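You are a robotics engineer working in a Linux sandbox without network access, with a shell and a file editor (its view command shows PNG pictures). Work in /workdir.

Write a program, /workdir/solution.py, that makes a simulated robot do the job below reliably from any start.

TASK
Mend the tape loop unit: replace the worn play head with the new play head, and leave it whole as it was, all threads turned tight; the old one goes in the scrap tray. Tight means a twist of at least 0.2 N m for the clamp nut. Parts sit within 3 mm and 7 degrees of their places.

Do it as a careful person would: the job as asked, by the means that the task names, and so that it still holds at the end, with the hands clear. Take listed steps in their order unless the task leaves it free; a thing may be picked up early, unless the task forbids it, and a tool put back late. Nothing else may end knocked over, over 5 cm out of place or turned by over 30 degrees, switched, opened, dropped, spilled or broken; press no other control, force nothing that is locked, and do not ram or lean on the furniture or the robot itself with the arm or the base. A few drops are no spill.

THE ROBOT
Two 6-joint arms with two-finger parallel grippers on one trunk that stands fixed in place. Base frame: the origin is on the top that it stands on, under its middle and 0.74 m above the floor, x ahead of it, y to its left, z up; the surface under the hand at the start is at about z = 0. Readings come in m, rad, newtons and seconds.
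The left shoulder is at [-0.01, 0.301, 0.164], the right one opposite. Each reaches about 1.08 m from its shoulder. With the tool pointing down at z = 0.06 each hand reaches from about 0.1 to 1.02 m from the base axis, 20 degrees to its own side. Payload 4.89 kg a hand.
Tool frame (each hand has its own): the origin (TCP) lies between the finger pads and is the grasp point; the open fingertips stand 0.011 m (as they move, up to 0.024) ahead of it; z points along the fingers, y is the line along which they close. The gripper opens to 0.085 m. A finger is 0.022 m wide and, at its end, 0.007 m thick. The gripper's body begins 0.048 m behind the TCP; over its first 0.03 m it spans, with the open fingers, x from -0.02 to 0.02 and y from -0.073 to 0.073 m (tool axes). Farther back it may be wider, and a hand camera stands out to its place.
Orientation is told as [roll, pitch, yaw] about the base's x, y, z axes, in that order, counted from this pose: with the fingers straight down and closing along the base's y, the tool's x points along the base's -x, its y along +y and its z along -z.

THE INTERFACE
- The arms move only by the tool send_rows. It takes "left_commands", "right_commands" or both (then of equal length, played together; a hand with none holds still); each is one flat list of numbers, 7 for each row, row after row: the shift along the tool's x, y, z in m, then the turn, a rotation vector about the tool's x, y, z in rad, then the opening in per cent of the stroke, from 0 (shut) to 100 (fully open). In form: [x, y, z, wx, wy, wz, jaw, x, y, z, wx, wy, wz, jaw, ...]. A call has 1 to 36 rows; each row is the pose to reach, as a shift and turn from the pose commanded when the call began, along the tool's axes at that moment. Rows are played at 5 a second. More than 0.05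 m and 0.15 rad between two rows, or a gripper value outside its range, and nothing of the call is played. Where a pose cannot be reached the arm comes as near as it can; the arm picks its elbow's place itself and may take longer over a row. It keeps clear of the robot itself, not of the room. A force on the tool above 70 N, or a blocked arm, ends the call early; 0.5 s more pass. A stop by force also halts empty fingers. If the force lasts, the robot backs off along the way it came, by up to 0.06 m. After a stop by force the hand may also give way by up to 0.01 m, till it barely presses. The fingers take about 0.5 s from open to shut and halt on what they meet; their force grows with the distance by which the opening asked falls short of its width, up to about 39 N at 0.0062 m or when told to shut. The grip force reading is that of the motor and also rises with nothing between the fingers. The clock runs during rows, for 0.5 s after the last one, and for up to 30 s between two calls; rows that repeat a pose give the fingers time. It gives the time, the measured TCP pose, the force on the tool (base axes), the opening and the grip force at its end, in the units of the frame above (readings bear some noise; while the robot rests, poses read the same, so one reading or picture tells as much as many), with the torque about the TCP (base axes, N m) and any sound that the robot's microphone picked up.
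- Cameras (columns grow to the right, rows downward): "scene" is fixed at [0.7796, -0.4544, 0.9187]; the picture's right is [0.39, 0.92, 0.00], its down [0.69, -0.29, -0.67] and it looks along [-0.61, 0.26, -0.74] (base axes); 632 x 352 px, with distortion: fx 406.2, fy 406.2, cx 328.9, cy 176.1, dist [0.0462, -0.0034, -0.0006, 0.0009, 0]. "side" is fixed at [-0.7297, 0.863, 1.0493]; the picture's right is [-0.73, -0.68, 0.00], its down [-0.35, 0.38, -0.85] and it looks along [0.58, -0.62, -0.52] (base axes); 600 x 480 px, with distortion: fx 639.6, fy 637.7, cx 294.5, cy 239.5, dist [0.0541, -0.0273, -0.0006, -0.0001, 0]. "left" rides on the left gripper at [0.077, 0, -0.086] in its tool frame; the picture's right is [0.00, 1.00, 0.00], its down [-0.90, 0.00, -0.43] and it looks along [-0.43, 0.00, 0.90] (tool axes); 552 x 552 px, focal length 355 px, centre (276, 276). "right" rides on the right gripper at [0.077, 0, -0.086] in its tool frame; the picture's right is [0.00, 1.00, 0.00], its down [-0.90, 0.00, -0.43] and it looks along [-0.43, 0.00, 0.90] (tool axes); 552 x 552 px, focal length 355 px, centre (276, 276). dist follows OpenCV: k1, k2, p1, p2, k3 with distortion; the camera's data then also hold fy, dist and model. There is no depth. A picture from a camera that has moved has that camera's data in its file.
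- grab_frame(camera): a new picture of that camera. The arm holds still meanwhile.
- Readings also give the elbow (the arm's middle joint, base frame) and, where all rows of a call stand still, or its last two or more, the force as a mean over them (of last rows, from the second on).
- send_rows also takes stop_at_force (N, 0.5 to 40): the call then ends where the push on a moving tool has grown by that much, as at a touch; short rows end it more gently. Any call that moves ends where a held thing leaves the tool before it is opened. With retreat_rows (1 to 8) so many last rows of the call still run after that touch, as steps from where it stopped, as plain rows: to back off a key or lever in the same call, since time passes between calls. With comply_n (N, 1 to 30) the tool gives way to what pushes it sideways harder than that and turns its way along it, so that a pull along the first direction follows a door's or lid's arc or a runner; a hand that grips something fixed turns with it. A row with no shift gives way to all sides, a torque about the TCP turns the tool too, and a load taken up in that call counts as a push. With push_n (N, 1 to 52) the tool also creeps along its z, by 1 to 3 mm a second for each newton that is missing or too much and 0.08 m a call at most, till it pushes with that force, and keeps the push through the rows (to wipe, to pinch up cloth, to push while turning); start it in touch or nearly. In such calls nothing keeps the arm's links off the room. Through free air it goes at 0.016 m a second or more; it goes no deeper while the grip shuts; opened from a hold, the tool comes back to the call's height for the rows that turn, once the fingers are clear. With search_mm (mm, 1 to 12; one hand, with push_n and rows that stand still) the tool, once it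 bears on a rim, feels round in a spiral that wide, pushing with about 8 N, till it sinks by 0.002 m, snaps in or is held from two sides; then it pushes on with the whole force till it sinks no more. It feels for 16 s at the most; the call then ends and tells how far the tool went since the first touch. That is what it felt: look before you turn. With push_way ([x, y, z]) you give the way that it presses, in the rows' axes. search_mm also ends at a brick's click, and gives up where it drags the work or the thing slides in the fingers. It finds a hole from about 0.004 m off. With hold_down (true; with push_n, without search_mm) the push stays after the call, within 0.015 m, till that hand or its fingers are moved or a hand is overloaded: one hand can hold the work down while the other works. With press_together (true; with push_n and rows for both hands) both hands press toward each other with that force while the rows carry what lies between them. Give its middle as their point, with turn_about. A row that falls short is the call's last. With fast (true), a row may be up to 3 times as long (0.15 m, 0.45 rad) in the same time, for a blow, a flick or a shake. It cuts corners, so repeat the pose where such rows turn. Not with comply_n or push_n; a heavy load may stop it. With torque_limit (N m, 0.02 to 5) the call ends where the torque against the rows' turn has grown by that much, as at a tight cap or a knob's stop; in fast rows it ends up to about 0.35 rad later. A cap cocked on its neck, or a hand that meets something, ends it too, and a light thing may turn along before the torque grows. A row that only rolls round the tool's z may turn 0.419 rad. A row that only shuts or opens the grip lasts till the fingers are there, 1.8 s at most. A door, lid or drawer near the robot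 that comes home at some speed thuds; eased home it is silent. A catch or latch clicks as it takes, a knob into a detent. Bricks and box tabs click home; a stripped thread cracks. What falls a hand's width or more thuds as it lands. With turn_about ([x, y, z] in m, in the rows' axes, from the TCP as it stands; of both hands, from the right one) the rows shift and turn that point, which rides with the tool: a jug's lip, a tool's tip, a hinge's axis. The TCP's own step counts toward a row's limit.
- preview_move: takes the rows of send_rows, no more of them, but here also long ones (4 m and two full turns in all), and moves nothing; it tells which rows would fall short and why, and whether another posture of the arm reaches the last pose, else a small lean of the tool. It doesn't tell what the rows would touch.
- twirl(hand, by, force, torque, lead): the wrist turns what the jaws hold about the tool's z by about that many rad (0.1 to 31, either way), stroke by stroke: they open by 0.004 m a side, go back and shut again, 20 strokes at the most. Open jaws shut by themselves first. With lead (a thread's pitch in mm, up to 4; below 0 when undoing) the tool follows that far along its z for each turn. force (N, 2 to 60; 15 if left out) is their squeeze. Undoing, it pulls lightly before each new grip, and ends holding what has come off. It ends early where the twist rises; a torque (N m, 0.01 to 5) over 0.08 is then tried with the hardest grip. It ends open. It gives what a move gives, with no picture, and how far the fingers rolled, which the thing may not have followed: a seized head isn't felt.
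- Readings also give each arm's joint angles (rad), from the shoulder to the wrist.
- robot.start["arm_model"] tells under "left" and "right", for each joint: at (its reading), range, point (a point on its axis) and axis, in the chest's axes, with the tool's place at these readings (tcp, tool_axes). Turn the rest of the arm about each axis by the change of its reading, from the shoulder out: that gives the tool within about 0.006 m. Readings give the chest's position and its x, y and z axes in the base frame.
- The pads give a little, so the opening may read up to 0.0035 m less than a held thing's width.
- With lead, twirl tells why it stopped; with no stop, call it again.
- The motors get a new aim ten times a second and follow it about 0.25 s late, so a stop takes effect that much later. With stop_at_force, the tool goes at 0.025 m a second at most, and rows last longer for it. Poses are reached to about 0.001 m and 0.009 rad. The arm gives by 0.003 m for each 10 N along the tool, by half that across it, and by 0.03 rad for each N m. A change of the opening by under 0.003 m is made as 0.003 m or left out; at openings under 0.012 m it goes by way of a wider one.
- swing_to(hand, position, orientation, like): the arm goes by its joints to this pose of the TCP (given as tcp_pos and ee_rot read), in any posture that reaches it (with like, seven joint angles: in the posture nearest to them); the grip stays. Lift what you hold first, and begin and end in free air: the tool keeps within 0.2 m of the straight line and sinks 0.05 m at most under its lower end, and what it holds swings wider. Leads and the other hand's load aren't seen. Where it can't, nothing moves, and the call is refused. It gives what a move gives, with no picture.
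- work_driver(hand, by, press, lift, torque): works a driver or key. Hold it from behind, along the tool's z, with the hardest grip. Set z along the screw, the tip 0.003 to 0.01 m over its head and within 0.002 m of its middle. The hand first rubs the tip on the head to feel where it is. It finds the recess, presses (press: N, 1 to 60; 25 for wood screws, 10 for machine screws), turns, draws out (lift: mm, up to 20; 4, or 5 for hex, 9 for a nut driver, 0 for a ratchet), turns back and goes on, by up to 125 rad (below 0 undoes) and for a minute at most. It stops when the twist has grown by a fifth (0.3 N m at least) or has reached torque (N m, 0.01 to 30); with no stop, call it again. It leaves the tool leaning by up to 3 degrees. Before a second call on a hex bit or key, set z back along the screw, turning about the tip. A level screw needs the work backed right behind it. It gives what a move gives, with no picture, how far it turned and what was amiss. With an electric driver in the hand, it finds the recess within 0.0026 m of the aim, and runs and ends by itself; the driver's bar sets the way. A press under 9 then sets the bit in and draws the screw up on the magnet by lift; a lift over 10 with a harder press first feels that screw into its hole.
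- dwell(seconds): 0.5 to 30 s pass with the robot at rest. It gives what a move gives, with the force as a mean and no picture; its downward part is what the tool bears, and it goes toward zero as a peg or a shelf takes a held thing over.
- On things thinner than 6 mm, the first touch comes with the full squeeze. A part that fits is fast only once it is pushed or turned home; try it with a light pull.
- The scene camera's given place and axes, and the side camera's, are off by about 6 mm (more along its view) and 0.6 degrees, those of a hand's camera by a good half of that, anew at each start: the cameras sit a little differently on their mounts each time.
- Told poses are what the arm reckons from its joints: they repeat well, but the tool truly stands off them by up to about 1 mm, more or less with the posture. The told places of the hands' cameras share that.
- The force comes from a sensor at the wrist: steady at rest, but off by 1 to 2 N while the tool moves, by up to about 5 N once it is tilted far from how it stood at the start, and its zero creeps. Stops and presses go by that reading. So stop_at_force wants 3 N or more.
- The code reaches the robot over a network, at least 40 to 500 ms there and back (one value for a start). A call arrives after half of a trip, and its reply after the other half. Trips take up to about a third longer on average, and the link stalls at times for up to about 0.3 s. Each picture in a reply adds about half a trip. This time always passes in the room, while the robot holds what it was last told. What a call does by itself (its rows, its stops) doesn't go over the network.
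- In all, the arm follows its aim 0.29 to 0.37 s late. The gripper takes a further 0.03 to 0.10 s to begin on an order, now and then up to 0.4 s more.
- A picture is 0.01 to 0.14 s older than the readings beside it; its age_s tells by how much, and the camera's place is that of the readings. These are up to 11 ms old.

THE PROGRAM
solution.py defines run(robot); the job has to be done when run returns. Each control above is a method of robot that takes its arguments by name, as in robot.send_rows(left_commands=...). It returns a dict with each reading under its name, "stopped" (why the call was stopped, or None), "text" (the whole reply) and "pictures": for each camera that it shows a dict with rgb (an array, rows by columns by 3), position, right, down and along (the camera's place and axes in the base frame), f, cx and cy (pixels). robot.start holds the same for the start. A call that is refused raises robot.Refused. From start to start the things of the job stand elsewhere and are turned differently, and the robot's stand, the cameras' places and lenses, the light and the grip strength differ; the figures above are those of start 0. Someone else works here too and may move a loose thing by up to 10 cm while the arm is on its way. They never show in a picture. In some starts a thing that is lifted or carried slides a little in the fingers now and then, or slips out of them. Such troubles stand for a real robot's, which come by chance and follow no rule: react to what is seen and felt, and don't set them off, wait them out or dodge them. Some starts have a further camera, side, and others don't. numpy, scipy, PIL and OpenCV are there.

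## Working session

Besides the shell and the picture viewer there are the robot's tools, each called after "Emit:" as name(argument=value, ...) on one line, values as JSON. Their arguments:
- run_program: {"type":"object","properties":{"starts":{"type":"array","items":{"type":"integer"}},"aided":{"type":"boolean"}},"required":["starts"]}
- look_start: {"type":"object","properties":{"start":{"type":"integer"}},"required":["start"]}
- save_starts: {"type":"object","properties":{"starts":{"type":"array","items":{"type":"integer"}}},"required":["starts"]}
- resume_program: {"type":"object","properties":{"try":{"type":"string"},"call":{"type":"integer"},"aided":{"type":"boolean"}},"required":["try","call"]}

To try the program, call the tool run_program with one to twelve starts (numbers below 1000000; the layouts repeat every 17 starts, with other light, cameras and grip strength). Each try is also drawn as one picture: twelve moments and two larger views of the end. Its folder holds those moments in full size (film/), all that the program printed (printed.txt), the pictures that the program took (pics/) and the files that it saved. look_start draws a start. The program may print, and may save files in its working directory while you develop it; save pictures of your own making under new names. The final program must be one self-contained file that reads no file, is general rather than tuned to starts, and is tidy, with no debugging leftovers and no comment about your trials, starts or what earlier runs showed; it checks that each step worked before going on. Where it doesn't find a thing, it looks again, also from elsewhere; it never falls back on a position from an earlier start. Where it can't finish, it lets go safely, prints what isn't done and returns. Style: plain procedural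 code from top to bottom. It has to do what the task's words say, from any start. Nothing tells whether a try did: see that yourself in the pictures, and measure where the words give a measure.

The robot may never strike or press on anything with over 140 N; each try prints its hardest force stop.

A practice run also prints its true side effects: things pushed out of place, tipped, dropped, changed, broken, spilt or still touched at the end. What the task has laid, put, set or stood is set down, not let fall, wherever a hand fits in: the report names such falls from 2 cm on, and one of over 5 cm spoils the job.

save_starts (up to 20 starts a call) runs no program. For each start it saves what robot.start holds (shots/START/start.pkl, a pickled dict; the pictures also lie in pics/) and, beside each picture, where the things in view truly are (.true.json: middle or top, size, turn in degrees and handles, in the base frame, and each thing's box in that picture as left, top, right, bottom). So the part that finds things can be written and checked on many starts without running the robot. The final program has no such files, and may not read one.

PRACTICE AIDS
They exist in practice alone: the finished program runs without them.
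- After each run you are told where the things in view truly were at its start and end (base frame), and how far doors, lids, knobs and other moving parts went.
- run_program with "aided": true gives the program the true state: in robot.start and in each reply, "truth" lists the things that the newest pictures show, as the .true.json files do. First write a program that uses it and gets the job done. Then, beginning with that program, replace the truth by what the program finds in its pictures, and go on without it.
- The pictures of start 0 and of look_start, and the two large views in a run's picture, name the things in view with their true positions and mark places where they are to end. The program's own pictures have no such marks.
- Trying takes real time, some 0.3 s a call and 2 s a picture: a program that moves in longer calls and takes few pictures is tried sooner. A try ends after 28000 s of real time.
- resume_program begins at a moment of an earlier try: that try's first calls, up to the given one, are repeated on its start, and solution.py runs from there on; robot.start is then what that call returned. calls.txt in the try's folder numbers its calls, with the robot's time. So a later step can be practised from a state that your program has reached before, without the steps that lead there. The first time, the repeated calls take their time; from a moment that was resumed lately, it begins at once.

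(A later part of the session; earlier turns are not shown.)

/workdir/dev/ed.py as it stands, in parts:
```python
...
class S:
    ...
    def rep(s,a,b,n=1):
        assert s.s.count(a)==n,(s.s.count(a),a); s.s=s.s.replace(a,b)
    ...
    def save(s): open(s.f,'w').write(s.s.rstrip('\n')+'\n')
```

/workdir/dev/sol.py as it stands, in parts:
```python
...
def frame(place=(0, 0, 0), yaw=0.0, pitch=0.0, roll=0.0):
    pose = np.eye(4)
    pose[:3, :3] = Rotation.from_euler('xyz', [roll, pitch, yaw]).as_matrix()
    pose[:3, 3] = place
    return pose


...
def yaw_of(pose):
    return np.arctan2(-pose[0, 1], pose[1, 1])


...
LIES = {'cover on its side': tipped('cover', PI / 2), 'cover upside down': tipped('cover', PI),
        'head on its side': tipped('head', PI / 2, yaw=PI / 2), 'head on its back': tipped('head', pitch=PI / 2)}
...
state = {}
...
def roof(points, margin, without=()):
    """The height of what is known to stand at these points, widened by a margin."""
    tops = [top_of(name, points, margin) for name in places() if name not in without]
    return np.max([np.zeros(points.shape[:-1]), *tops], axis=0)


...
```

```bash
cd /workdir/dev; cat ed.py; cat mk.sh; cat res2.py; cat t30.py; cat hook.py | head -120; ls /workdir; ls /workdir/runs 2>/dev/null | tail -12
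```

```text
import re
class S:
    def __init__(s,f='/workdir/dev/sol.py'): s.f=f; s.s=open(f).read()
    def rep(s,a,b,n=1):
        assert s.s.count(a)==n,(s.s.count(a),a); s.s=s.s.replace(a,b)
    def func(s,name,new):
        m=re.search(r'^def %s\([^\n]*\n(?:(?:[ ]+[^\n]*)?\n)*'%name,s.s,re.M); assert m,name
        s.s=s.s[:m.start()]+(new.strip('\n')+'\n\n\n' if new else '')+s.s[m.end():]
    def save(s): open(s.f,'w').write(s.s.rstrip('\n')+'\n')
#!/bin/sh
cd /workdir; cat dev/sol.py dev/hook.py $@ > solution.py; python3 -m py_compile solution.py
# res2.py run k 'code' : resume right before the k-th compare of a run, with the kept pictures embedded
import sys,pickle,base64,zlib,re,subprocess,cv2
sys.argv,args=sys.argv[:1],sys.argv[1:]
from t16 import compares
run,k,code=args[0].replace('_','_start'),int(args[1]),args[2]
name,pics=compares(run)[k]; n=pics[0]
L=lambda n:pickle.load(open(f'/workdir/runs/{run}/v{n:03d}.pkl','rb'))
d=L(n)
call=[l.split()[0] for l in open(f'/workdir/runs/{run}/log.txt') if re.search(r'PIC %d$'%n,l)][0]
refs={key:[(cv2.imencode('.jpg',cv2.imread(f'/workdir/runs/{run}/v{m:03d}.png'),[cv2.IMWRITE_JPEG_QUALITY,96])[1].tobytes(),L(m)['pic'],L(m)['width'],pl,h,m) for m,pl,h in v] for key,v in d['refs'].items()}
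blob=base64.b64encode(zlib.compress(pickle.dumps((d['state'],refs)))).decode()
open('/workdir/tmp/x.py','w').write(f'''
import base64,zlib
def _run(robot):
    st,refs=_pk.loads(zlib.decompress(base64.b64decode("{blob}")))
    state.update(st,robot=robot); state.setdefault('tried',[])
    for key,v in refs.items(): state[key]=[dict(make_view(dict(p,rgb=cv2.imdecode(np.frombuffer(j,np.uint8),1)[:,:,::-1]),w),places=pl,hand=h,n=m) for j,p,w,pl,h,m in v]
    _D['n']={call}; _D['pic']={n}
    state['reply']=robot.dwell(seconds=0.5)
    try: {code}
    except Trouble as e: print('Stopped',e)
''')
subprocess.run(['sh','/workdir/dev/mk.sh','/workdir/tmp/x.py']); print('resume',run,'call',call,name)
from tu import *
import sol as M
from sol import *
v=loadv(M,'040_start224',48); state['side']='left'
print([t for t in v['truth'] if 'nut' in t['name']])
del state['seated']['shield']; state['things']['shield']=where('unit')@PARKING['shield']
name='left nut'; U=where('unit')
print('est',middle_of(name,between(U,where(name)))*1000,shape_of(name))
c=apply(np.linalg.inv(U),np.array([.151,.117,.089])); print('true',c*1000)
for yaw in np.radians([-122,-32]):
    pose=frame([.151,.117,.076])@tipped(name,PI/2,yaw=yaw); state['things'][name]=pose
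    g=awkward_grips(name); print(len(g),'grips',[hand_of(between(U,pose@x)) for x in g[:3]])
    m=middle_of(name,pose); top=np.r_[m[:2],top_of(name,m[None],0.003)[0]]; yu=yaw_of(U)
    for off in ([0,0],[0,.007],[.007,0],[0,.014]):
        hs=np.array([hand_with_tips_at(top+apply(frame(yaw=yu),np.r_[off,0]),yu+t*PI/6,0) for t in range(12)])
        print(off,(headroom(hs,0,0.004,name)*1000).round())


# ======================= DEV HOOK (not part of the final program)
import pickle as _pk, sys as _sys, time as _time, traceback as _tb
_log=open('log.txt','w',buffering=1)
def L(*a): print(*a,file=_log)
_D={'n':0,'pic':0,'truth':{},'t':0}
def _r(x,k=1000,d=1): return np.round(np.array(x,float)*k,d).tolist()
_TN={'cover':'head cover','left nut':'clamp nut','right nut':'clamp nut','bar':'clamp bar','shield':'head shield','worn head':'worn play head','new head':'new play head','unit':'tape loop unit','tray':'scrap tray','pad':'spare head pad','leaflet':'echo leaflet'}
def _true(name,near):
    c=[t for t in _D.get('now',[]) if t['name']==_TN[name]]
    return min(c,key=lambda t:np.linalg.norm(np.array(t['centre'])-near)) if c else None
class _Proxy:
    def __init__(s,r): s.r=r; s.start=r.start; s.Refused=r.Refused
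    def __getattr__(s,name):
        def call(**kw):
            _D['n']+=1
            who='<'.join([f.name for f in _tb.extract_stack()[-8:-1][::-1] if f.name not in('play','wrapped','retry','run','_run','<module>','call','main')][:3])
            try: rep=getattr(s.r,name)(**kw)
            except s.r.Refused as e: L(_D['n'],who,'REFUSED',str(e)[:200]); raise
            if name=='preview_move':
                if 'every row' not in rep['text']: L(_D['n'],'preview:',rep['text'].replace('\n',' ')[27:100])
                return rep
            if 'truth' in rep:
                _D['now']=rep['truth']; held=state.get('held'); cnt={}
                for t in rep['truth']:
                    if 'centre' not in t or 'lead' in t['name'] and 'board' not in t['name'] or 'plug' in t['name']: continue
                    k=t['name']
                    if k=='clamp nut':
                        old=_D.get('nuts',[])
                        if len(old)==2 and not(held and 'nut' in held[0]) and min(np.linalg.norm(np.array(o)-t['centre']) for o in old)>.0035: L('   !!MOVED nut',old,'->',t['centre'],t.get('tilt'))
                        continue
                    o=_D['truth'].get(k)
                    if held and _TN[held[0]]==k: _D['truth'][k]=t; continue
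                    if o is None: _D['truth'][k]=t
                    elif np.linalg.norm(np.array(o['centre'])-t['centre'])>.0035 or abs(o.get('tilt',0)-t.get('tilt',0))>5:
                        L('   !!MOVED',k,o['centre'],o.get('yaw'),o.get('tilt'),'->',t['centre'],t.get('yaw'),t.get('tilt')); _D['truth'][k]=t
                _D['nuts']=[t['centre'] for t in rep['truth'] if t['name']=='clamp nut']
            if name=='grab_frame':
                _D['pic']+=1; p=dict(rep['pictures'][kw['camera']]); img=p.pop('rgb')
                cv2.imwrite('v%03d.png'%_D['pic'],img[:,:,::-1])
                _pk.dump(dict(pic=p,truth=rep.get('truth',[]),width=float(reading('grip_width')),tcp=measured(),state={k:v for k,v in state.items() if k not in('robot','reply','near pictures','far pictures')},refs={k:[(v.get('n'),v['places'],v['hand']) for v in state.get(k,[])] for k in('near pictures','far pictures')},hand=here()),open('v%03d.pkl'%_D['pic'],'wb'))
                L(_D['n'],who,'PIC',_D['pic']); return rep
            sd=state.get('side','left'); n=len(kw.get(sd+'_commands',[]))//7
            opt={k:v for k,v in kw.items() if 'commands' not in k}
            ex=[l for l in rep['text'].split('\n') if not l.startswith(('left_','right_','time','chest','left joints','right joints','head pan','truth'))]
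            ih=''
            if state.get('held'):
                nm,off=state['held']; ro,pi,ya=rep['left_ee_rot']; T=frame(rep['left_tcp_pos'],ya,pi,ro)@DOWN
                c=apply(T@off,half_of(nm)*[0,0,1]); t=_true(nm,c)
                if t: ih='IH %s y%.0f t%s'%(_r((np.array(t['centre'])-c)@T[:3,:3],d=0),np.degrees(wrap(np.radians(t['yaw'])-yaw_of(T@off),PI/2)) if 'nut' not in nm else 0,t['tilt'])
            L(_D['n'],'t%.0f'%rep['time'],who,n,opt or '',_r(rep[sd+'_tcp_pos']),_r(rep[sd+'_ee_rot'][1:],1,2),'F',rep[sd+'_force'],'T',rep[sd+'_ft_torque'][2],'w',_r(rep[sd+'_grip_width']),ih,' '.join(ex)[:200])
            return rep
        return call
_find=find
def find(name,views,centre,radius,known=None):
    t0=_time.process_time(); q,shape,pose=_find(name,views,centre,radius,known)
    c=middle_of(name,pose) if name in SEATS else apply(pose,np.array([0,.012 if name=='unit' else 0,0])); t=_true(name,c)
    L('   FIND',name,'r',round(radius,3),'q %.2f'%q,shape,_r(pose[:3,3]),'%.1f'%np.degrees(yaw_of(pose)),('ERR %s %.1f tilt %s'%(_r(c[:2]-t['centre'][:2]),np.degrees(wrap(yaw_of(pose)-np.radians(t['yaw']),PI/2)),t['tilt'])) if t else '','%.1fs'%(_time.process_time()-t0))
    return q,shape,pose
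_fit=fit
def fit(views,edges,start,slack,reaches=(5,3,2,2),mount_slack=0.0):
    r=_fit(views,edges,start,slack,reaches,mount_slack)
    if _tb.extract_stack()[-2].name not in('find','<listcomp>') and not(len(edges)<80 and state['held']): L('   FIT',_tb.extract_stack()[-2].name,'q %.2f'%r[1],_r(to_twist(between(start,r[0]))))
    return r
_look=look
def look():
    v=_look(); v['n']=_D['pic']; return v
_fo=fit_outline
def fit_outline(name,views,votes,centre,radius):
    t0=_time.process_time(); pose,q=_fo(name,views,votes,centre,radius); c=middle_of(name,pose); t=_true(name,c)
    L('   OUTLINE',name,'r',radius,'q %.2f'%q,_r(c,d=0),'tilt %.0f'%np.degrees(np.arccos(abs(pose[2,2]))),('ERR %s tilt %s'%(_r(c-t['centre'],d=0),t['tilt'])) if t else '','%.1fs'%(_time.process_time()-t0))
    return pose,q
_lud=lies_upside_down
def lies_upside_down(name,grip):
    r=_lud(name,grip); t=_true(name,middle_of(name,where(name))); L('   PROBE',kind_of(name),'%s/t%s'%(r,t and t['tilt'])); return r
_gh=gap_height
def gap_height(name):
    r=_gh(name); t=_true(name,middle_of(name,where(name))); L('   GAP',r and round(r*1000,2),'t',t and t['tilt']); return r
_retry=retry
def retry(step,*a,**k):
    L('==== STEP',step.__name__,*a,'t',state['reply']['time']); return _retry(step,*a,**k)
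_print=print
def print(*a,**k):
    if 'file' not in k: _print('#### ',*a,file=_log)
    if 'file' in k or str(a[0]).startswith(('Stopped','The hand')): _print(str(a[0])[:110] if 'file' not in k else ' '.join(map(str,a)),**k)
_run=run
def run(robot):
    try: _run(_Proxy(robot))
    except Exception: L(_tb.format_exc()); raise
    L('==== END t',state['reply']['time'],'mount',_r(to_twist(state['mount'])))
_co=carry_out
def carry_out(step,*a):
    try: return _co(step,*a)
    except Trouble: raise
    except Exception: L(_tb.format_exc()); raise
__pycache__
dev
pics
runs
shots
solution.py
start0
tmp
040_start223
040_start224
041_start224
042_start224
043_start225
043_start226
043_start227
043_start228
043_start229
043_start230
043_start231
043_start232
```

```bash
cd /workdir; grep -h "####" runs/043_*/log.txt | sort | uniq -c | sort -rn | head -30; echo; for r in 031 040; do grep -H "####" runs/${r}_*/log.txt | cut -c1-140; done; grep -H . runs/030_*/printed.txt | cut -c1-160; grep -n "drag_clear" runs/043_start231/log.txt | head -20;  grep -n "drag_clear" runs/043_start225/log.txt | head -40
```

```text
     12 ####  Trying again, as the right nut slipped out of the fingers.
     11 ####  Trying again, as the left nut slipped out of the fingers.
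     11 ####  Trying again, as the fingers did not close on the shield.
      5 ####  Trying again, as the cover slipped out of the fingers.
      5 ####  Trying again, as the bar slipped out of the fingers.
      3 ####  Trying again, as the new head slipped out of the fingers.
      2 ####  Trying again, as the shield slipped out of the fingers.
      2 ####  Trying again, as a move ended early: stopped in row 1 (left hand): the held thing left the tool; the commanded pose is now the measured one.
      1 ####  Trying again, as the fingers did not close on the right nut.
      1 ####  Trying again, as a move ended early: stopped in row 7 (left hand): the held thing left the tool; the commanded pose is now the measured one.
      1 ####  Trying again, as a move ended early: stopped in row 6 (left hand): the held thing left the tool; the commanded pose is now the measured one.
      1 ####  Trying again, as a move ended early: stopped in row 10 (left hand): the arm was blocked (arm near the robot's body); the commanded pose is now the measured one.
      1 ####  Trying again, as a move ended early: out of reach.
      1 ####  Stopped, as the hand cannot get at the shield. Not done: fit the left nut; fit the cover.
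      1 ####  Stopped, as the hand cannot get at the right nut. Not done: take off the right nut; take off the bar; take off the shield; look at the heads; put the worn head in the scrap tray; fit the new head; fit the shield; fit the bar; fit the right nut; fit the left nut; fit the cover.
      1 ####  Stopped, as the fingers did not close on the shield, time after time. Not done: fit the shield; fit the bar; fit the right nut; fit the left nut; fit the cover.

runs/031_start203/log.txt:####  Trying again, as the fingers did not close on the new head.
runs/031_start210/log.txt:####  Trying again, as the left nut slipped out of the fingers.
runs/031_start210/log.txt:####  Trying again, as the left nut slipped out of the fingers.
runs/040_start213/log.txt:####  Trying again, as the bar slipped out of the fingers.
runs/040_start214/log.txt:####  Trying again, as a move ended early: stopped in row 11 (left hand): the held thing left the tool; the comman
runs/040_start214/log.txt:####  Trying again, as the cover slipped out of the fingers.
runs/040_start216/log.txt:####  Trying again, as the cover did not snap home.
runs/040_start216/log.txt:####  Trying again, as the cover did not snap home.
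runs/040_start224/log.txt:####  Trying again, as the left nut slipped out of the fingers.
runs/040_start224/log.txt:####  Stopped, as the hand cannot get at the left nut. Not done: secure the left nut; secure the right nut; secure
runs/030_start103/printed.txt:Trying again, as the shield slipped out of the fingers.
runs/030_start103/printed.txt:Trying again, as the shield slipped out of the fingers.
runs/030_start103/printed.txt:Trying again, as a move ended early: stopped in row 1 (left hand): the held thing left the tool; the commanded pose is now the mea
runs/030_start104/printed.txt:Trying again, as the cover slipped out of the fingers.
runs/030_start107/printed.txt:Trying again, as the new head slipped out of the fingers.
runs/030_start108/printed.txt:Trying again, as the shield slipped out of the fingers.
92:101 t170 travel<drag_clear<approach 4  [379.4, 150.7, 137.1] [0.0, -1.62] F [0.4, 0.0, 0.9] T -0.01 w 85.3  
93:102 t172 set_opening<drag_clear<approach 1  [379.4, 150.7, 137.1] [0.0, -1.62] F [0.6, -0.1, 0.4] T -0.02 w 0.0  
94:103 t178 move<drag_clear<approach 28 {'stop_at_force': 4} [380.0, 150.4, 76.1] [0.0, -1.62] F [1.0, -0.9, 0.9] T 0.0 w 0.0  stopped in row 24 (left hand): the force on the tool changed by as much as was asked; the commanded pose now lies on the row's line, as far along as the tool got
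96:104 t181 drag_clear<approach<remove 16 {'push_n': 5, 'push_way': [-0.0019999986666669337, -0.001999994666670934, 0.9999960000053336]} [370.3, 249.9, 75.9] [0.0, -1.62] F [-0.8, -1.8, 7.0] T -0.02 w 0.0  
97:105 t183 move<rise<drag_clear 4  [369.6, 250.2, 112.8] [0.0, -1.62] F [0.1, 0.0, -0.1] T -0.04 w 0.0  
435:477 t915 travel<drag_clear<approach 6  [226.4, 81.0, 153.8] [0.0, -1.89] F [0.2, 0.6, -0.3] T 0.01 w 84.8  
436:478 t916 set_opening<drag_clear<approach 1  [226.4, 81.0, 153.6] [0.0, -1.89] F [0.5, 0.8, -0.1] T 0.01 w 0.0  
437:479 t920 move<drag_clear<approach 21 {'stop_at_force': 4} [226.7, 81.1, 110.4] [0.0, -1.89] F [0.3, 0.6, 1.0] T -0.01 w 0.0  stopped in row 18 (left hand): the force on the tool changed by as much as was asked; the commanded pose now lies on the row's line, as far along as the tool got
443:480 t926 drag_clear<approach<fit_in 24 {'push_n': 5, 'push_way': [-0.0009999998333333417, -5.421010862427522e-20, 0.9999995000000417]} [181.1, -65.2, 103.5] [-0.01, -1.91] F [11.1, 29.7, 5.1] T -0.85 w 0.0  
445:481 t928 move<rise<drag_clear 5  [178.0, -72.3, 143.5] [-0.0, -1.88] F [0.0, 0.2, -0.4] T -0.03 w 0.0  
501:556 t1052 travel<drag_clear<approach 14  [237.0, 144.3, 193.2] [0.0, -2.82] F [0.7, 0.9, -0.1] T 0.0 w 85.3  
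502:557 t1053 set_opening<drag_clear<approach 1  [236.9, 144.3, 193.2] [0.0, -2.82] F [0.6, 0.5, 0.0] T -0.02 w 0.0  
503:558 t1058 move<drag_clear<approach 21 {'stop_at_force': 4} [237.7, 144.2, 132.9] [0.0, -2.82] F [0.3, 0.6, -0.7] T -0.02 w 0.0  
504:559 t1060 move<rise<drag_clear 5  [237.5, 144.1, 179.9] [0.0, -2.82] F [-0.1, 0.7, -0.8] T -0.04 w 0.0  
560:634 t1187 travel<drag_clear<approach 14  [212.4, 137.2, 194.6] [-0.0, -2.79] F [0.6, 0.6, 0.4] T -0.02 w 85.3  
561:635 t1188 set_opening<drag_clear<approach 1  [212.4, 137.2, 194.5] [-0.0, -2.79] F [0.3, 0.5, 0.5] T -0.02 w 0.0  
562:636 t1193 move<drag_clear<approach 21 {'stop_at_force': 4} [213.0, 136.6, 134.2] [-0.0, -2.79] F [0.2, 0.5, -0.1] T -0.01 w 0.0  
563:637 t1195 move<rise<drag_clear 5  [212.8, 136.8, 179.5] [0.0, -2.79] F [-0.5, 0.6, -0.7] T -0.05 w 0.0  
619:712 t1323 travel<drag_clear<approach 12  [263.2, 156.4, 188.9] [0.0, -2.78] F [0.0, 0.1, -0.3] T 0.0 w 85.3  
620:713 t1325 set_opening<drag_clear<approach 1  [263.2, 156.4, 188.9] [0.0, -2.78] F [0.1, 0.4, 0.0] T -0.01 w 0.0  
750:809 t1533 travel<drag_clear<approach 4  [230.4, 133.8, 153.7] [-0.0, -1.43] F [-0.3, 0.7, -0.5] T -0.01 w 85.1  
751:810 t1535 set_opening<drag_clear<approach 1  [230.4, 133.8, 153.7] [-0.0, -1.43] F [-0.5, 0.2, -0.3] T -0.01 w 0.0  
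752:811 t1539 move<drag_clear<approach 21 {'stop_at_force': 4} [231.0, 133.5, 115.9] [-0.0, -1.43] F [0.4, 0.0, 0.4] T -0.04 w 0.0  stopped in row 16 (left hand): the force on the tool changed by as much as was asked; the commanded pose now lies on the row's line, as far along as the tool got
754:812 t1544 drag_clear<approach<remove 24 {'push_n': 5, 'push_way': [0.002999995500002025, -2.168404344971009e-19, 0.9999955000033749]} [243.1, -25.9, 95.3] [-0.0, -1.43] F [-0.6, 0.7, -0.9] T -0.01 w 0.0  
755:813 t1546 move<rise<drag_clear 5  [242.8, -25.4, 143.9] [-0.0, -1.43] F [-0.5, 0.3, -1.3] T -0.01 w 0.0  
780:848 t1611 travel<drag_clear<approach 4  [235.2, 100.9, 157.4] [0.0, -1.42] F [-0.6, 0.5, -0.5] T -0.02 w 85.1  
781:849 t1612 set_opening<drag_clear<approach 1  [235.3, 100.9, 157.2] [0.0, -1.42] F [-0.3, 0.5, -0.8] T -0.02 w 0.0  
782:850 t1616 move<drag_clear<approach 21 {'stop_at_force': 4} [235.2, 100.8, 115.4] [0.0, -1.42] F [-0.1, 0.6, -0.5] T -0.02 w 0.0  stopped in row 16 (left hand): the force on the tool changed by as much as was asked; the commanded pose now lies on the row's line, as far along as the tool got
783:851 t1622 drag_clear<approach<remove 24 {'push_n': 5, 'push_way': [-0.0, -0.0, 1.0]} [247.7, -58.1, 89.2] [0.0, -1.42] F [-0.9, 0.6, -0.9] T -0.03 w 0.0  
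784:852 t1623 move<rise<drag_clear 3  [247.4, -57.8, 119.2] [0.0, -1.42] F [-0.2, 0.4, -1.0] T -0.03 w 0.0  
809:887 t1687 travel<drag_clear<approach 4  [227.3, 153.7, 152.9] [-0.0, -1.44] F [-0.1, 0.0, -0.8] T -0.01 w 85.1  
810:888 t1689 set_opening<drag_clear<approach 1  [227.2, 153.6, 152.7] [-0.0, -1.44] F [-0.7, 0.1, -0.9] T -0.02 w 0.0  
811:889 t1692 move<drag_clear<approach 21 {'stop_at_force': 4} [227.7, 154.0, 116.8] [-0.0, -1.44] F [-0.1, 0.3, -0.1] T -0.02 w 0.0  stopped in row 15 (left hand): the force on the tool changed by as much as was asked; the commanded pose now lies on the row's line, as far along as the tool got
812:890 t1698 drag_clear<approach<remove 24 {'push_n': 5, 'push_way': [0.001999998666666933, -0.0059999520001408, 0.9999800000906663]} [239.4, -5.3, 102.1] [0.0, -1.44] F [-0.9, 0.6, -1.2] T -0.04 w 0.0  
813:891 t1700 move<rise<drag_clear 5  [239.2, -5.2, 143.7] [0.0, -1.44] F [-0.8, 0.5, -1.4] T -0.01 w 0.0  
838:926 t1763 travel<drag_clear<approach 4  [237.2, 87.1, 178.5] [-0.0, -1.43] F [-0.7, 0.5, -1.1] T -0.01 w 85.1  
839:927 t1765 set_opening<drag_clear<approach 1  [237.2, 87.2, 178.3] [-0.0, -1.43] F [-0.5, 0.5, -0.3] T 0.0 w 0.0  
840:928 t1770 move<drag_clear<approach 29 {'stop_at_force': 4} [237.4, 87.6, 114.7] [-0.0, -1.43] F [0.6, 0.3, -0.2] T -0.01 w 0.0  stopped in row 24 (left hand): the force on the tool changed by as much as was asked; the commanded pose now lies on the row's line, as far along as the tool got
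841:929 t1776 drag_clear<approach<remove 24 {'push_n': 5, 'push_way': [0.003999989333341866, 0.001999982666698934, 0.9999900000273334]} [249.3, -72.5, 86.6] [0.0, -1.43] F [-0.6, 0.4, -0.5] T 0.0 w 0.0  
842:930 t1777 move<rise<drag_clear 1  [249.4, -72.4, 86.8] [0.0, -1.43] F [-0.7, 0.3, -0.7] T 0.0 w 0.0  
867:965 t1841 travel<drag_clear<approach 4  [225.9, 170.4, 177.8] [-0.0, -1.45] F [-0.3, -0.2, -1.3] T -0.01 w 85.1  
868:966 t1842 set_opening<drag_clear<approach 1  [226.0, 170.3, 177.7] [0.0, -1.45] F [-0.5, 0.1, -1.1] T -0.01 w 0.0  
869:967 t1848 move<drag_clear<approach 28 {'stop_at_force': 4} [226.8, 170.0, 116.4] [0.0, -1.45] F [-0.1, 0.1, -1.0] T 0.01 w 0.0  stopped in row 23 (left hand): the force on the tool changed by as much as was asked; the commanded pose now lies on the row's line, as far along as the tool got
870:968 t1854 drag_clear<approach<remove 24 {'push_n': 5, 'push_way': [2.168404344971009e-19, -0.0019999986666669337, 0.9999980000006667]} [297.0, 28.1, 104.1] [0.0, -1.45] F [-2.5, 4.3, 6.4] T -0.02 w 0.0  
871:969 t1855 move<rise<drag_clear 4  [298.1, 27.9, 142.7] [0.0, -1.45] F [-0.6, 0.5, -1.2] T -0.03 w 0.0  
896:1004 t1919 travel<drag_clear<approach 8  [234.7, 102.2, 178.3] [-0.0, -0.92] F [-0.4, -0.1, -1.4] T 0.0 w 85.1  
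897:1005 t1921 set_opening<drag_clear<approach 1  [234.7, 102.2, 178.3] [-0.0, -0.92] F [-0.1, 0.2, -1.2] T 0.0 w 0.0  
898:1006 t1926 move<drag_clear<approach 28 {'stop_at_force': 4} [234.7, 102.5, 118.1] [-0.0, -0.92] F [1.2, -0.3, 0.5] T 0.0 w 0.0  stopped in row 23 (left hand): the force on the tool changed by as much as was asked; the commanded pose now lies on the row's line, as far along as the tool got
899:1007 t1929 drag_clear<approach<remove 11 {'push_n': 5, 'push_way': [0.0019999986666669333, 0.003999981333365866, 0.9999900000273331]} [290.9, 84.4, 104.3] [-0.0, -0.92] F [-1.1, 0.3, -0.2] T -0.01 w 0.0  
900:1008 t1931 move<rise<drag_clear 4  [291.8, 84.1, 141.1] [-0.01, -0.92] F [-0.6, 0.3, -1.9] T -0.03 w 0.0  
925:1043 t1996 travel<drag_clear<approach 16  [231.7, 127.6, 178.7] [0.0, 0.14] F [-0.1, 0.3, -1.1] T 0.0 w 84.8  
926:1044 t1998 set_opening<drag_clear<approach 1  [231.6, 127.7, 178.6] [0.0, 0.14] F [-0.2, 0.2, -0.9] T 0.0 w 0.0  
927:1045 t2003 move<drag_clear<approach 29 {'stop_at_force': 4} [231.6, 127.4, 118.8] [0.0, 0.14] F [-0.6, 0.1, -0.1] T 0.0 w 0.0  stopped in row 23 (left hand): the force on the tool changed by as much as was asked; the commanded pose now lies on the row's line, as far along as the tool got
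928:1046 t2009 drag_clear<approach<remove 24 {'push_n': 5, 'push_way': [-0.004999979166692708, -5.421010862427522e-20, 0.9999875000260415]} [243.5, -31.4, 91.8] [0.0, 0.14] F [-0.2, 0.3, -0.7] T 0.0 w 0.0  
929:1047 t2011 move<rise<drag_clear 7  [243.7, -31.5, 154.3] [0.0, 0.14] F [0.2, -0.5, -1.4] T -0.02 w 0.0  
954:1082 t2077 travel<drag_clear<approach 28  [227.6, 155.0, 153.0] [-0.0, 1.69] F [0.1, -0.1, -0.6] T -0.02 w 85.1  
955:1083 t2079 set_opening<drag_clear<approach 1  [227.5, 155.0, 153.0] [-0.0, 1.69] F [0.0, 0.1, -0.9] T -0.02 w 0.0  
956:1084 t2082 move<drag_clear<approach 21 {'stop_at_force': 4} [227.9, 154.9, 116.2] [-0.0, 1.69] F [0.3, -0.2, -0.2] T 0.01 w 0.0  stopped in row 15 (left hand): the force on the tool changed by as much as was asked; the commanded pose now lies on the row's line, as far along as the tool got
957:1085 t2086 drag_clear<approach<remove 24 {'push_n': 5, 'push_way': [0.002999995500002024, 0.003999971333403366, 0.9999875000500413]} [260.8, 89.9, 104.2] [-0.0, 1.69] F [-0.7, 0.3, -0.6] T 0.0 w 0.0  stops so far: 1, the hardest at 70 N stopped in row 15 (left hand): the force on the tool passed its limit at 70 N (the readings are from after the stop); the commanded pose is now the measured one
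958:1086 t2088 move<rise<drag_clear 8  [260.4, 89.8, 178.2] [-0.0, 1.69] F [-0.3, 0.0, -1.4] T -0.04 w 0.0  stops so far: 1, the hardest at 70 N
```

```bash
cd /workdir/dev; cp sol.py sol_043.py; cat > e39.py <<'E'
from ed import S
s=S()
s.rep("""                before = yaw_of(state['things'][name])
""","""                before = yaw_of(state['things'][name] @ np.linalg.inv(LIES.get(shape, frame())))
""")
s.rep("""    distances = [np.linalg.norm(view['told'][:3, 3] - [*centre[:2], 0.06]) for view in views]
""","""    no_support = [name, 'leaflet'] if half[0] < 0.036 else [name]
    distances = [np.linalg.norm(view['told'][:3, 3] - [*centre[:2], 0.06]) for view in views]
""")
s.rep("roof(lows, 0.005, [name]) - 0.3","roof(lows, 0.005, no_support) - 0.3")
s.save()
E
python3 e39.py; grep -n -B6 -A3 "held thing left the tool" ../runs/043_*/log.txt | grep -A3 -B7 "####  Trying again, as a move ended" | cut -c1-260 | head -80
```

```text
../runs/043_start225/log.txt-666-720 t1367 move<rise<release 4  [349.8, 335.4, 78.1] [0.79, 1.57] F [-1.4, 0.7, -0.5] T 0.1 w 38.7  
../runs/043_start225/log.txt-667-722 t1373 travel<go_over<approach 22  [350.0, 325.5, 118.5] [0.0, -0.79] F [-0.4, 0.3, -1.2] T -0.01 w 85.1  
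../runs/043_start225/log.txt-668-723 look<look<confirm PIC 127
../runs/043_start225/log.txt-669-   FIND right nut r 0.11 q 1.03 nut [348.4, 328.9, 0.0] 90.0 ERR [-1.6, -1.1] -14.0 tilt 0 0.0s
../runs/043_start225/log.txt-670-724 t1375 move<line_up<lies_upside_down 2  [347.6, 328.8, 118.3] [-0.0, -0.79] F [-0.2, 0.2, -0.8] T -0.02 w 41.3  
../runs/043_start225/log.txt-671-725 t1380 move<lies_upside_down<lies_upside_down 17 {'stop_at_force': 6} [348.4, 328.7, 34.3] [-0.0, -0.79] F [-0.3, 0.5, 0.0] T -0.01 w 41.3  
../runs/043_start225/log.txt:672:726 t1381 set_opening<lies_upside_down<lies_upside_down 1  [348.9, 329.0, 36.1] [-0.0, -0.79] F [-0.4, 0.6, 0.3] T 0.0 w 17.9  stopped in row 1 (left hand): the held thing left the tool; the commanded pose is now the measured o
../runs/043_start225/log.txt:673:####  Trying again, as a move ended early: stopped in row 1 (left hand): the held thing left the tool; the commanded pose is now the measured one.
../runs/043_start225/log.txt-674-727 t1384 move<rise<empty_hand 9  [348.9, 329.0, 118.0] [-0.0, -0.79] F [-0.2, 0.5, -1.3] T -0.03 w 17.9  
../runs/043_start225/log.txt-675-729 t1386 travel<go_over<approach 4  [348.9, 329.0, 117.7] [-0.0, -0.79] F [-0.7, 0.4, -0.9] T -0.03 w 84.8  
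../runs/043_start225/log.txt-676-730 look<look<confirm PIC 128
../runs/043_start225/log.txt-677-   FIND right nut r 0.11 q 1.03 nut [349.2, 330.3, 0.0] 90.0 ERR [-1.8, -1.7] -13.0 tilt 0 0.0s
../runs/043_start225/log.txt-678-731 t1388 move<line_up<lies_upside_down 2  [348.9, 330.0, 117.7] [0.0, -0.79] F [-0.5, 0.3, -1.3] T 0.0 w 41.6  
../runs/043_start225/log.txt-679-732 t1393 move<lies_upside_down<lies_upside_down 17 {'stop_at_force': 6} [349.2, 330.0, 34.3] [-0.0, -0.79] F [-0.8, 0.3, -0.7] T -0.01 w 41.6  
../runs/043_start225/log.txt:680:733 t1394 set_opening<lies_upside_down<lies_upside_down 1  [349.4, 330.5, 36.3] [-0.0, -0.79] F [-0.2, 0.1, 0.2] T 0.0 w 17.6  stopped in row 1 (left hand): the held thing left the tool; the commanded pose is now the measured o
../runs/043_start225/log.txt:681:####  Trying again, as a move ended early: stopped in row 1 (left hand): the held thing left the tool; the commanded pose is now the measured one.
../runs/043_start225/log.txt-682-734 t1397 move<rise<empty_hand 9  [349.2, 330.1, 117.8] [-0.0, -0.79] F [-0.5, 0.4, -1.0] T -0.01 w 17.6  
../runs/043_start225/log.txt-683-736 t1400 travel<go_over<approach 4  [349.1, 330.1, 117.8] [-0.0, -0.79] F [-0.4, 0.7, -1.1] T -0.01 w 84.8  
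../runs/043_start225/log.txt-684-737 look<look<confirm PIC 129
--
../runs/043_start226/log.txt-755-   FIND cover r 0.11 q 1.02 cover [458.6, 371.4, 0.0] -44.7 ERR [0.6, 0.4] 0.3 tilt 0 0.1s
../runs/043_start226/log.txt-756-812 t1545 move<line_up<grasp 2  [458.1, 371.9, 110.6] [0.0, -0.78] F [-0.9, -0.1, -0.3] T -0.01 w 82.4  
../runs/043_start226/log.txt-757-813 t1549 move<grasp<grasp 14 {'stop_at_force': 6} [458.1, 371.6, 45.3] [0.0, -0.78] F [-0.1, 0.5, 0.1] T 0.0 w 82.4  
../runs/043_start226/log.txt-758-814 t1550 set_opening<grasp<grasp 1  [458.0, 371.6, 45.4] [-0.0, -0.78] F [-0.4, 0.0, -0.2] T -0.01 w 52.6  
../runs/043_start226/log.txt-759-815 t1552 move<rise<take 6  [457.6, 371.6, 81.1] [-0.0, -0.78] F [-0.7, -0.1, -1.6] T -0.02 w 52.6 IH [-0.0, -0.0, 0.0] y-1 t0 
../runs/043_start226/log.txt-760-817 t1561 travel<bring_over<fit_in 36  [255.1, 172.9, 212.8] [0.0, -1.59] F [4.9, 2.3, -1.9] T 0.29 w 52.6 IH [-1.0, 0.0, 36.0] y-0 t1 
../runs/043_start226/log.txt:761:818 t1563 travel<bring_over<fit_in 14  [239.9, 130.6, 222.7] [-0.0, -1.68] F [-2.3, 1.2, 16.6] T -0.06 w 27.7 IH [2.0, -0.0, 41.0] y0 t30 stopped in row 6 (left hand): the held thing left the tool; the commanded pose is now the
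../runs/043_start226/log.txt:762:####  Trying again, as a move ended early: stopped in row 6 (left hand): the held thing left the tool; the commanded pose is now the measured one.
../runs/043_start226/log.txt-763-819 t1564 move<rise<empty_hand 1  [240.7, 129.9, 229.0] [-0.01, -1.68] F [-0.4, 1.3, 30.0] T -0.02 w 13.0 IH [2.0, -2.0, 46.0] y1 t33 
../runs/043_start226/log.txt:764:821 t1568 travel<bring_over<lay_down 36  [261.6, 197.2, 199.9] [0.01, -1.36] F [-0.7, 0.2, -0.2] T -0.01 w 0.0 IH [38.0, 18.0, 112.0] y15 t90 stopped in row 9 (left hand): the held thing left the tool; the commanded pose is now
../runs/043_start226/log.txt-765-####  Trying again, as the cover slipped out of the fingers.
--
../runs/043_start232/log.txt-111-118 t251 move<unscrew<take 1  [184.1, 111.1, 149.3] [0.0, 2.03] F [1.4, -0.8, -9.1] T -0.02 w 24.6 IH [-0.0, 0.0, 0.0] y0 t0 
../runs/043_start232/log.txt-112-119 t252 move<unscrew<take 1  [184.1, 111.1, 149.3] [0.0, 2.03] F [-0.7, 0.7, 0.3] T -0.02 w 24.6 IH [-0.0, 0.0, 0.0] y0 t0 
../runs/043_start232/log.txt-113-120 t257 wind_back<unscrew<take 16  [184.0, 111.0, 148.9] [0.0, 2.7] F [0.3, 0.7, 0.4] T -0.02 w 35.9 IH [-0.0, 0.0, 0.0] y0 t0 
../runs/043_start232/log.txt-114-121 t258 set_opening<wind_back<unscrew 1  [184.1, 111.2, 149.7] [0.0, 2.7] F [0.1, 0.9, 0.5] T -0.01 w 25.0 IH [-0.0, 0.0, 1.0] y0 t0 
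../runs/043_start232/log.txt-115-122 t262 move<turn_nut<unscrew 15  [184.3, 111.4, 150.4] [-0.0, 2.03] F [-0.2, 0.1, 0.4] T -0.02 w 25.0 IH [-1.0, 0.0, 1.0] y0 t0 
../runs/043_start232/log.txt-116-123 t264 move<unscrew<take 1  [184.1, 111.3, 153.4] [-0.0, 2.03] F [-0.1, 0.0, -0.7] T -0.03 w 25.0 IH [-1.0, -0.0, 1.0] y0 t0 
../runs/043_start232/log.txt:117:124 t266 move<take<remove 7  [184.2, 111.4, 165.2] [-0.0, 2.03] F [-0.2, -0.1, -0.1] T -0.02 w 21.8 IH [0.0, 0.0, 16.0] y0 t0 stopped in row 7 (left hand): the held thing left the tool; the commanded pose is now the measured on
../runs/043_start232/log.txt:118:####  Trying again, as a move ended early: stopped in row 7 (left hand): the held thing left the tool; the commanded pose is now the measured one.
../runs/043_start232/log.txt-119-125 t268 set_opening<release<release 1  [184.2, 111.4, 165.1] [-0.0, 2.03] F [0.0, 0.1, -0.1] T -0.01 w 30.4  
../runs/043_start232/log.txt-120-126 t269 move<rise<release 1  [184.3, 111.5, 177.6] [-0.0, 2.03] F [-0.2, -0.5, -0.2] T -0.03 w 30.4  
../runs/043_start232/log.txt-121-127 t271 move<rise<empty_hand 1  [184.4, 111.4, 177.7] [-0.0, 2.03] F [-0.1, -0.4, -0.3] T -0.03 w 30.4  
```

```bash
cd /workdir/dev; cat tu.py; grep -n "OUTLINE shield\|MOVED head shield" ../runs/043_start225/log.txt ../runs/043_start231/log.txt | cut -c1-200 | head -50
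```

```text
import sys,pickle,time,glob,os; sys.path.insert(0,'/workdir/dev')
import numpy as np, cv2
np.set_printoptions(precision=2,suppress=True,linewidth=200)
def load(M,f):
    d=pickle.load(open(f,'rb')); v=M.make_view(d['pictures']['left'],d['last']['left_grip_width'] if 'last' in d else 0.085); v['truth']={t['name']:t for t in d.get('truth',[])}; v['last']=d.get('last'); v['name']=f
    return v
def crop(M,v,edges,T,half,size=300,text=''):
    c=M.apply(T,edges[:,:3].mean(0)); uv=M.project(v,c); d=np.linalg.norm(c-v['told'][:3,3]); s=size/(2*half*v['f']/d)
    A=np.array([[-s,0,size/2+s*uv[0]],[0,-s,size/2+s*uv[1]]])
    im=cv2.warpAffine(v['rgb'][:,:,::-1],A,(size,size),flags=cv2.INTER_CUBIC); im=np.ascontiguousarray((255*np.clip(im/max(np.percentile(im,99.5),1),0,1)**.7).astype(np.uint8))
    t=M.trace(v,edges,T,2)
    for i,p in enumerate(M.project(v,M.apply(T,edges[:,:3]))@A[:,:2].T+A[:,2]):
        if np.abs(p).max()<1e4: cv2.circle(im,(int(p[0]),int(p[1])),1,(0,255,0) if t['weights'][i]>.3 and abs(t['offsets'][i])<1.2 else (0,0,255) if t['seen'][i] else (255,0,0),-1)
    cv2.putText(im,text,(3,14),0,.45,(255,255,0),1)
    return im
def sheet(ims,cols,out='/workdir/tmp/m.png'):
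    ims=list(ims)
    while len(ims)%cols: ims.append(ims[0]*0)
    cv2.imwrite(out,np.vstack([np.hstack(ims[i:i+cols]) for i in range(0,len(ims),cols)]))
def rundir(s): return f'/workdir/runs/{"008" if s in (2,3,8,11) else "013"}_start{s}'
def loadv(M,run,n,restore=True):
    f=f'/workdir/runs/{run}/v{n:03d}'; d=pickle.load(open(f+'.pkl','rb')); p=dict(d['pic'],rgb=cv2.imread(f+'.png')[:,:,::-1])
    v=M.make_view(p,d['width']); v['truth']=d['truth']; v['st']=d['state']; v['tcp']=d['tcp']
    if restore: M.state.update(pickle.loads(pickle.dumps(d['state'])))
    return v
def full(M,v,edges,T,size=552,text=''):
    im=np.ascontiguousarray((255*(v['rgb'][::-1,::-1,::-1]/255)**.7).astype(np.uint8)); im=cv2.resize(im,(size,size),interpolation=cv2.INTER_CUBIC); k=size/552
    t=M.trace(v,edges,T,2)
    for i,p in enumerate((551.5-M.project(v,M.apply(T,edges[:,:3])))*k):
        if np.abs(p).max()<1e4: cv2.circle(im,(int(p[0]),int(p[1])),1,(0,255,0) if t['weights'][i]>.3 and abs(t['offsets'][i])<1.2 else (0,0,255) if t['seen'][i] else (255,0,0),-1)
    cv2.putText(im,text,(3,14),0,.45,(255,255,0),1)
    return im
../runs/043_start225/log.txt:742:   OUTLINE shield r 0.2 q 4.41 [230.0, 134.0, 83.0] tilt 5 ERR [-2.0, -1.0, -1.0] tilt 29 4.6s
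../runs/043_start225/log.txt:753:   !!MOVED head shield [0.232, 0.135, 0.084] -84.0 29 -> [0.233, 0.129, 0.084] -84.0 29
../runs/043_start225/log.txt:772:   OUTLINE shield r 0.2 q 5.27 [231.0, 128.0, 84.0] tilt 31 ERR [-2.0, -1.0, -0.0] tilt 29 4.6s
../runs/043_start225/log.txt:801:   OUTLINE shield r 0.2 q 5.34 [231.0, 128.0, 83.0] tilt 5  4.5s
../runs/043_start225/log.txt:830:   OUTLINE shield r 0.2 q 5.38 [232.0, 129.0, 83.0] tilt 29 ERR [-1.0, -0.0, -1.0] tilt 29 4.5s
../runs/043_start225/log.txt:859:   OUTLINE shield r 0.2 q 5.36 [231.0, 129.0, 87.0] tilt 7  4.4s
../runs/043_start225/log.txt:888:   OUTLINE shield r 0.2 q 5.39 [231.0, 129.0, 86.0] tilt 5 ERR [-2.0, 0.0, 2.0] tilt 30 4.4s
../runs/043_start225/log.txt:917:   OUTLINE shield r 0.2 q 4.39 [231.0, 128.0, 84.0] tilt 5  4.8s
../runs/043_start225/log.txt:946:   OUTLINE shield r 0.2 q 5.35 [230.0, 129.0, 84.0] tilt 0  4.3s
../runs/043_start225/log.txt:975:   OUTLINE shield r 0.2 q 5.41 [231.0, 129.0, 86.0] tilt 7  4.2s
../runs/043_start225/log.txt:1004:   OUTLINE shield r 0.2 q 5.37 [231.0, 129.0, 84.0] tilt 26  3.9s
../runs/043_start225/log.txt:1033:   OUTLINE shield r 0.2 q 5.37 [231.0, 128.0, 86.0] tilt 4  4.1s
../runs/043_start225/log.txt:1062:   OUTLINE shield r 0.2 q 4.40 [231.0, 127.0, 87.0] tilt 5 ERR [-2.0, -2.0, 3.0] tilt 29 4.1s
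../runs/043_start225/log.txt:1091:   OUTLINE shield r 0.2 q 5.40 [231.0, 129.0, 87.0] tilt 5  3.9s
../runs/043_start225/log.txt:1121:   OUTLINE shield r 0.2 q 4.36 [231.0, 128.0, 86.0] tilt 5  4.0s
../runs/043_start225/log.txt:1150:   OUTLINE shield r 0.2 q 5.27 [231.0, 129.0, 86.0] tilt 5  4.0s
../runs/043_start225/log.txt:1179:   OUTLINE shield r 0.2 q 5.33 [231.0, 129.0, 88.0] tilt 5  3.7s
../runs/043_start231/log.txt:427:   OUTLINE shield r 0.2 q 4.85 [226.0, 81.0, 83.0] tilt 17 ERR [-2.0, 1.0, 0.0] tilt 157 4.3s
../runs/043_start231/log.txt:442:   !!MOVED head shield [0.228, 0.08, 0.083] -107.0 157 -> [0.193, -0.036, 0.084] -106.0 155
../runs/043_start231/log.txt:444:   !!MOVED head shield [0.193, -0.036, 0.084] -106.0 155 -> [0.191, -0.039, 0.083] -106.0 155
../runs/043_start231/log.txt:462:   OUTLINE shield r 0.2 q 9.38 [240.0, 151.0, 131.0] tilt 9  4.2s
../runs/043_start231/log.txt:493:   OUTLINE shield r 0.2 q 7.00 [237.0, 144.0, 123.0] tilt 6  4.3s
../runs/043_start231/log.txt:521:   OUTLINE shield r 0.2 q 6.80 [238.0, 147.0, 122.0] tilt 7  4.3s
../runs/043_start231/log.txt:552:   OUTLINE shield r 0.2 q 6.92 [238.0, 146.0, 124.0] tilt 4  4.3s
../runs/043_start231/log.txt:580:   OUTLINE shield r 0.2 q 6.84 [238.0, 148.0, 119.0] tilt 5  4.2s
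../runs/043_start231/log.txt:611:   OUTLINE shield r 0.2 q 6.89 [238.0, 147.0, 119.0] tilt 3  3.9s
../runs/043_start231/log.txt:639:   OUTLINE shield r 0.2 q 6.73 [238.0, 150.0, 118.0] tilt 6  4.4s
../runs/043_start231/log.txt:670:   OUTLINE shield r 0.2 q 6.91 [237.0, 145.0, 120.0] tilt 7  4.4s
../runs/043_start231/log.txt:698:   OUTLINE shield r 0.2 q 6.80 [238.0, 150.0, 117.0] tilt 6  4.3s
../runs/043_start231/log.txt:729:   OUTLINE shield r 0.2 q 6.90 [238.0, 148.0, 123.0] tilt 7  4.5s
../runs/043_start231/log.txt:757:   OUTLINE shield r 0.2 q 6.83 [238.0, 148.0, 121.0] tilt 3  4.5s
../runs/043_start231/log.txt:788:   OUTLINE shield r 0.2 q 6.88 [237.0, 145.0, 133.0] tilt 6  4.6s
../runs/043_start231/log.txt:816:   OUTLINE shield r 0.2 q 6.93 [238.0, 147.0, 120.0] tilt 5  4.5s
../runs/043_start231/log.txt:847:   OUTLINE shield r 0.2 q 6.91 [238.0, 148.0, 120.0] tilt 6  4.6s
../runs/043_start231/log.txt:875:   OUTLINE shield r 0.2 q 6.81 [237.0, 145.0, 121.0] tilt 4  4.7s
../runs/043_start231/log.txt:906:   OUTLINE shield r 0.2 q 6.86 [238.0, 147.0, 112.0] tilt 5  4.5s
../runs/043_start231/log.txt:934:   OUTLINE shield r 0.2 q 6.87 [237.0, 145.0, 121.0] tilt 6  4.5s
../runs/043_start231/log.txt:965:   OUTLINE shield r 0.2 q 6.87 [237.0, 144.0, 126.0] tilt 7  4.5s
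../runs/043_start231/log.txt:993:   OUTLINE shield r 0.2 q 6.84 [238.0, 148.0, 119.0] tilt 3  4.6s
../runs/043_start231/log.txt:1024:   OUTLINE shield r 0.2 q 6.97 [237.0, 144.0, 127.0] tilt 6  4.2s
../runs/043_start231/log.txt:1052:   OUTLINE shield r 0.2 q 6.86 [237.0, 146.0, 114.0] tilt 3  4.1s
```

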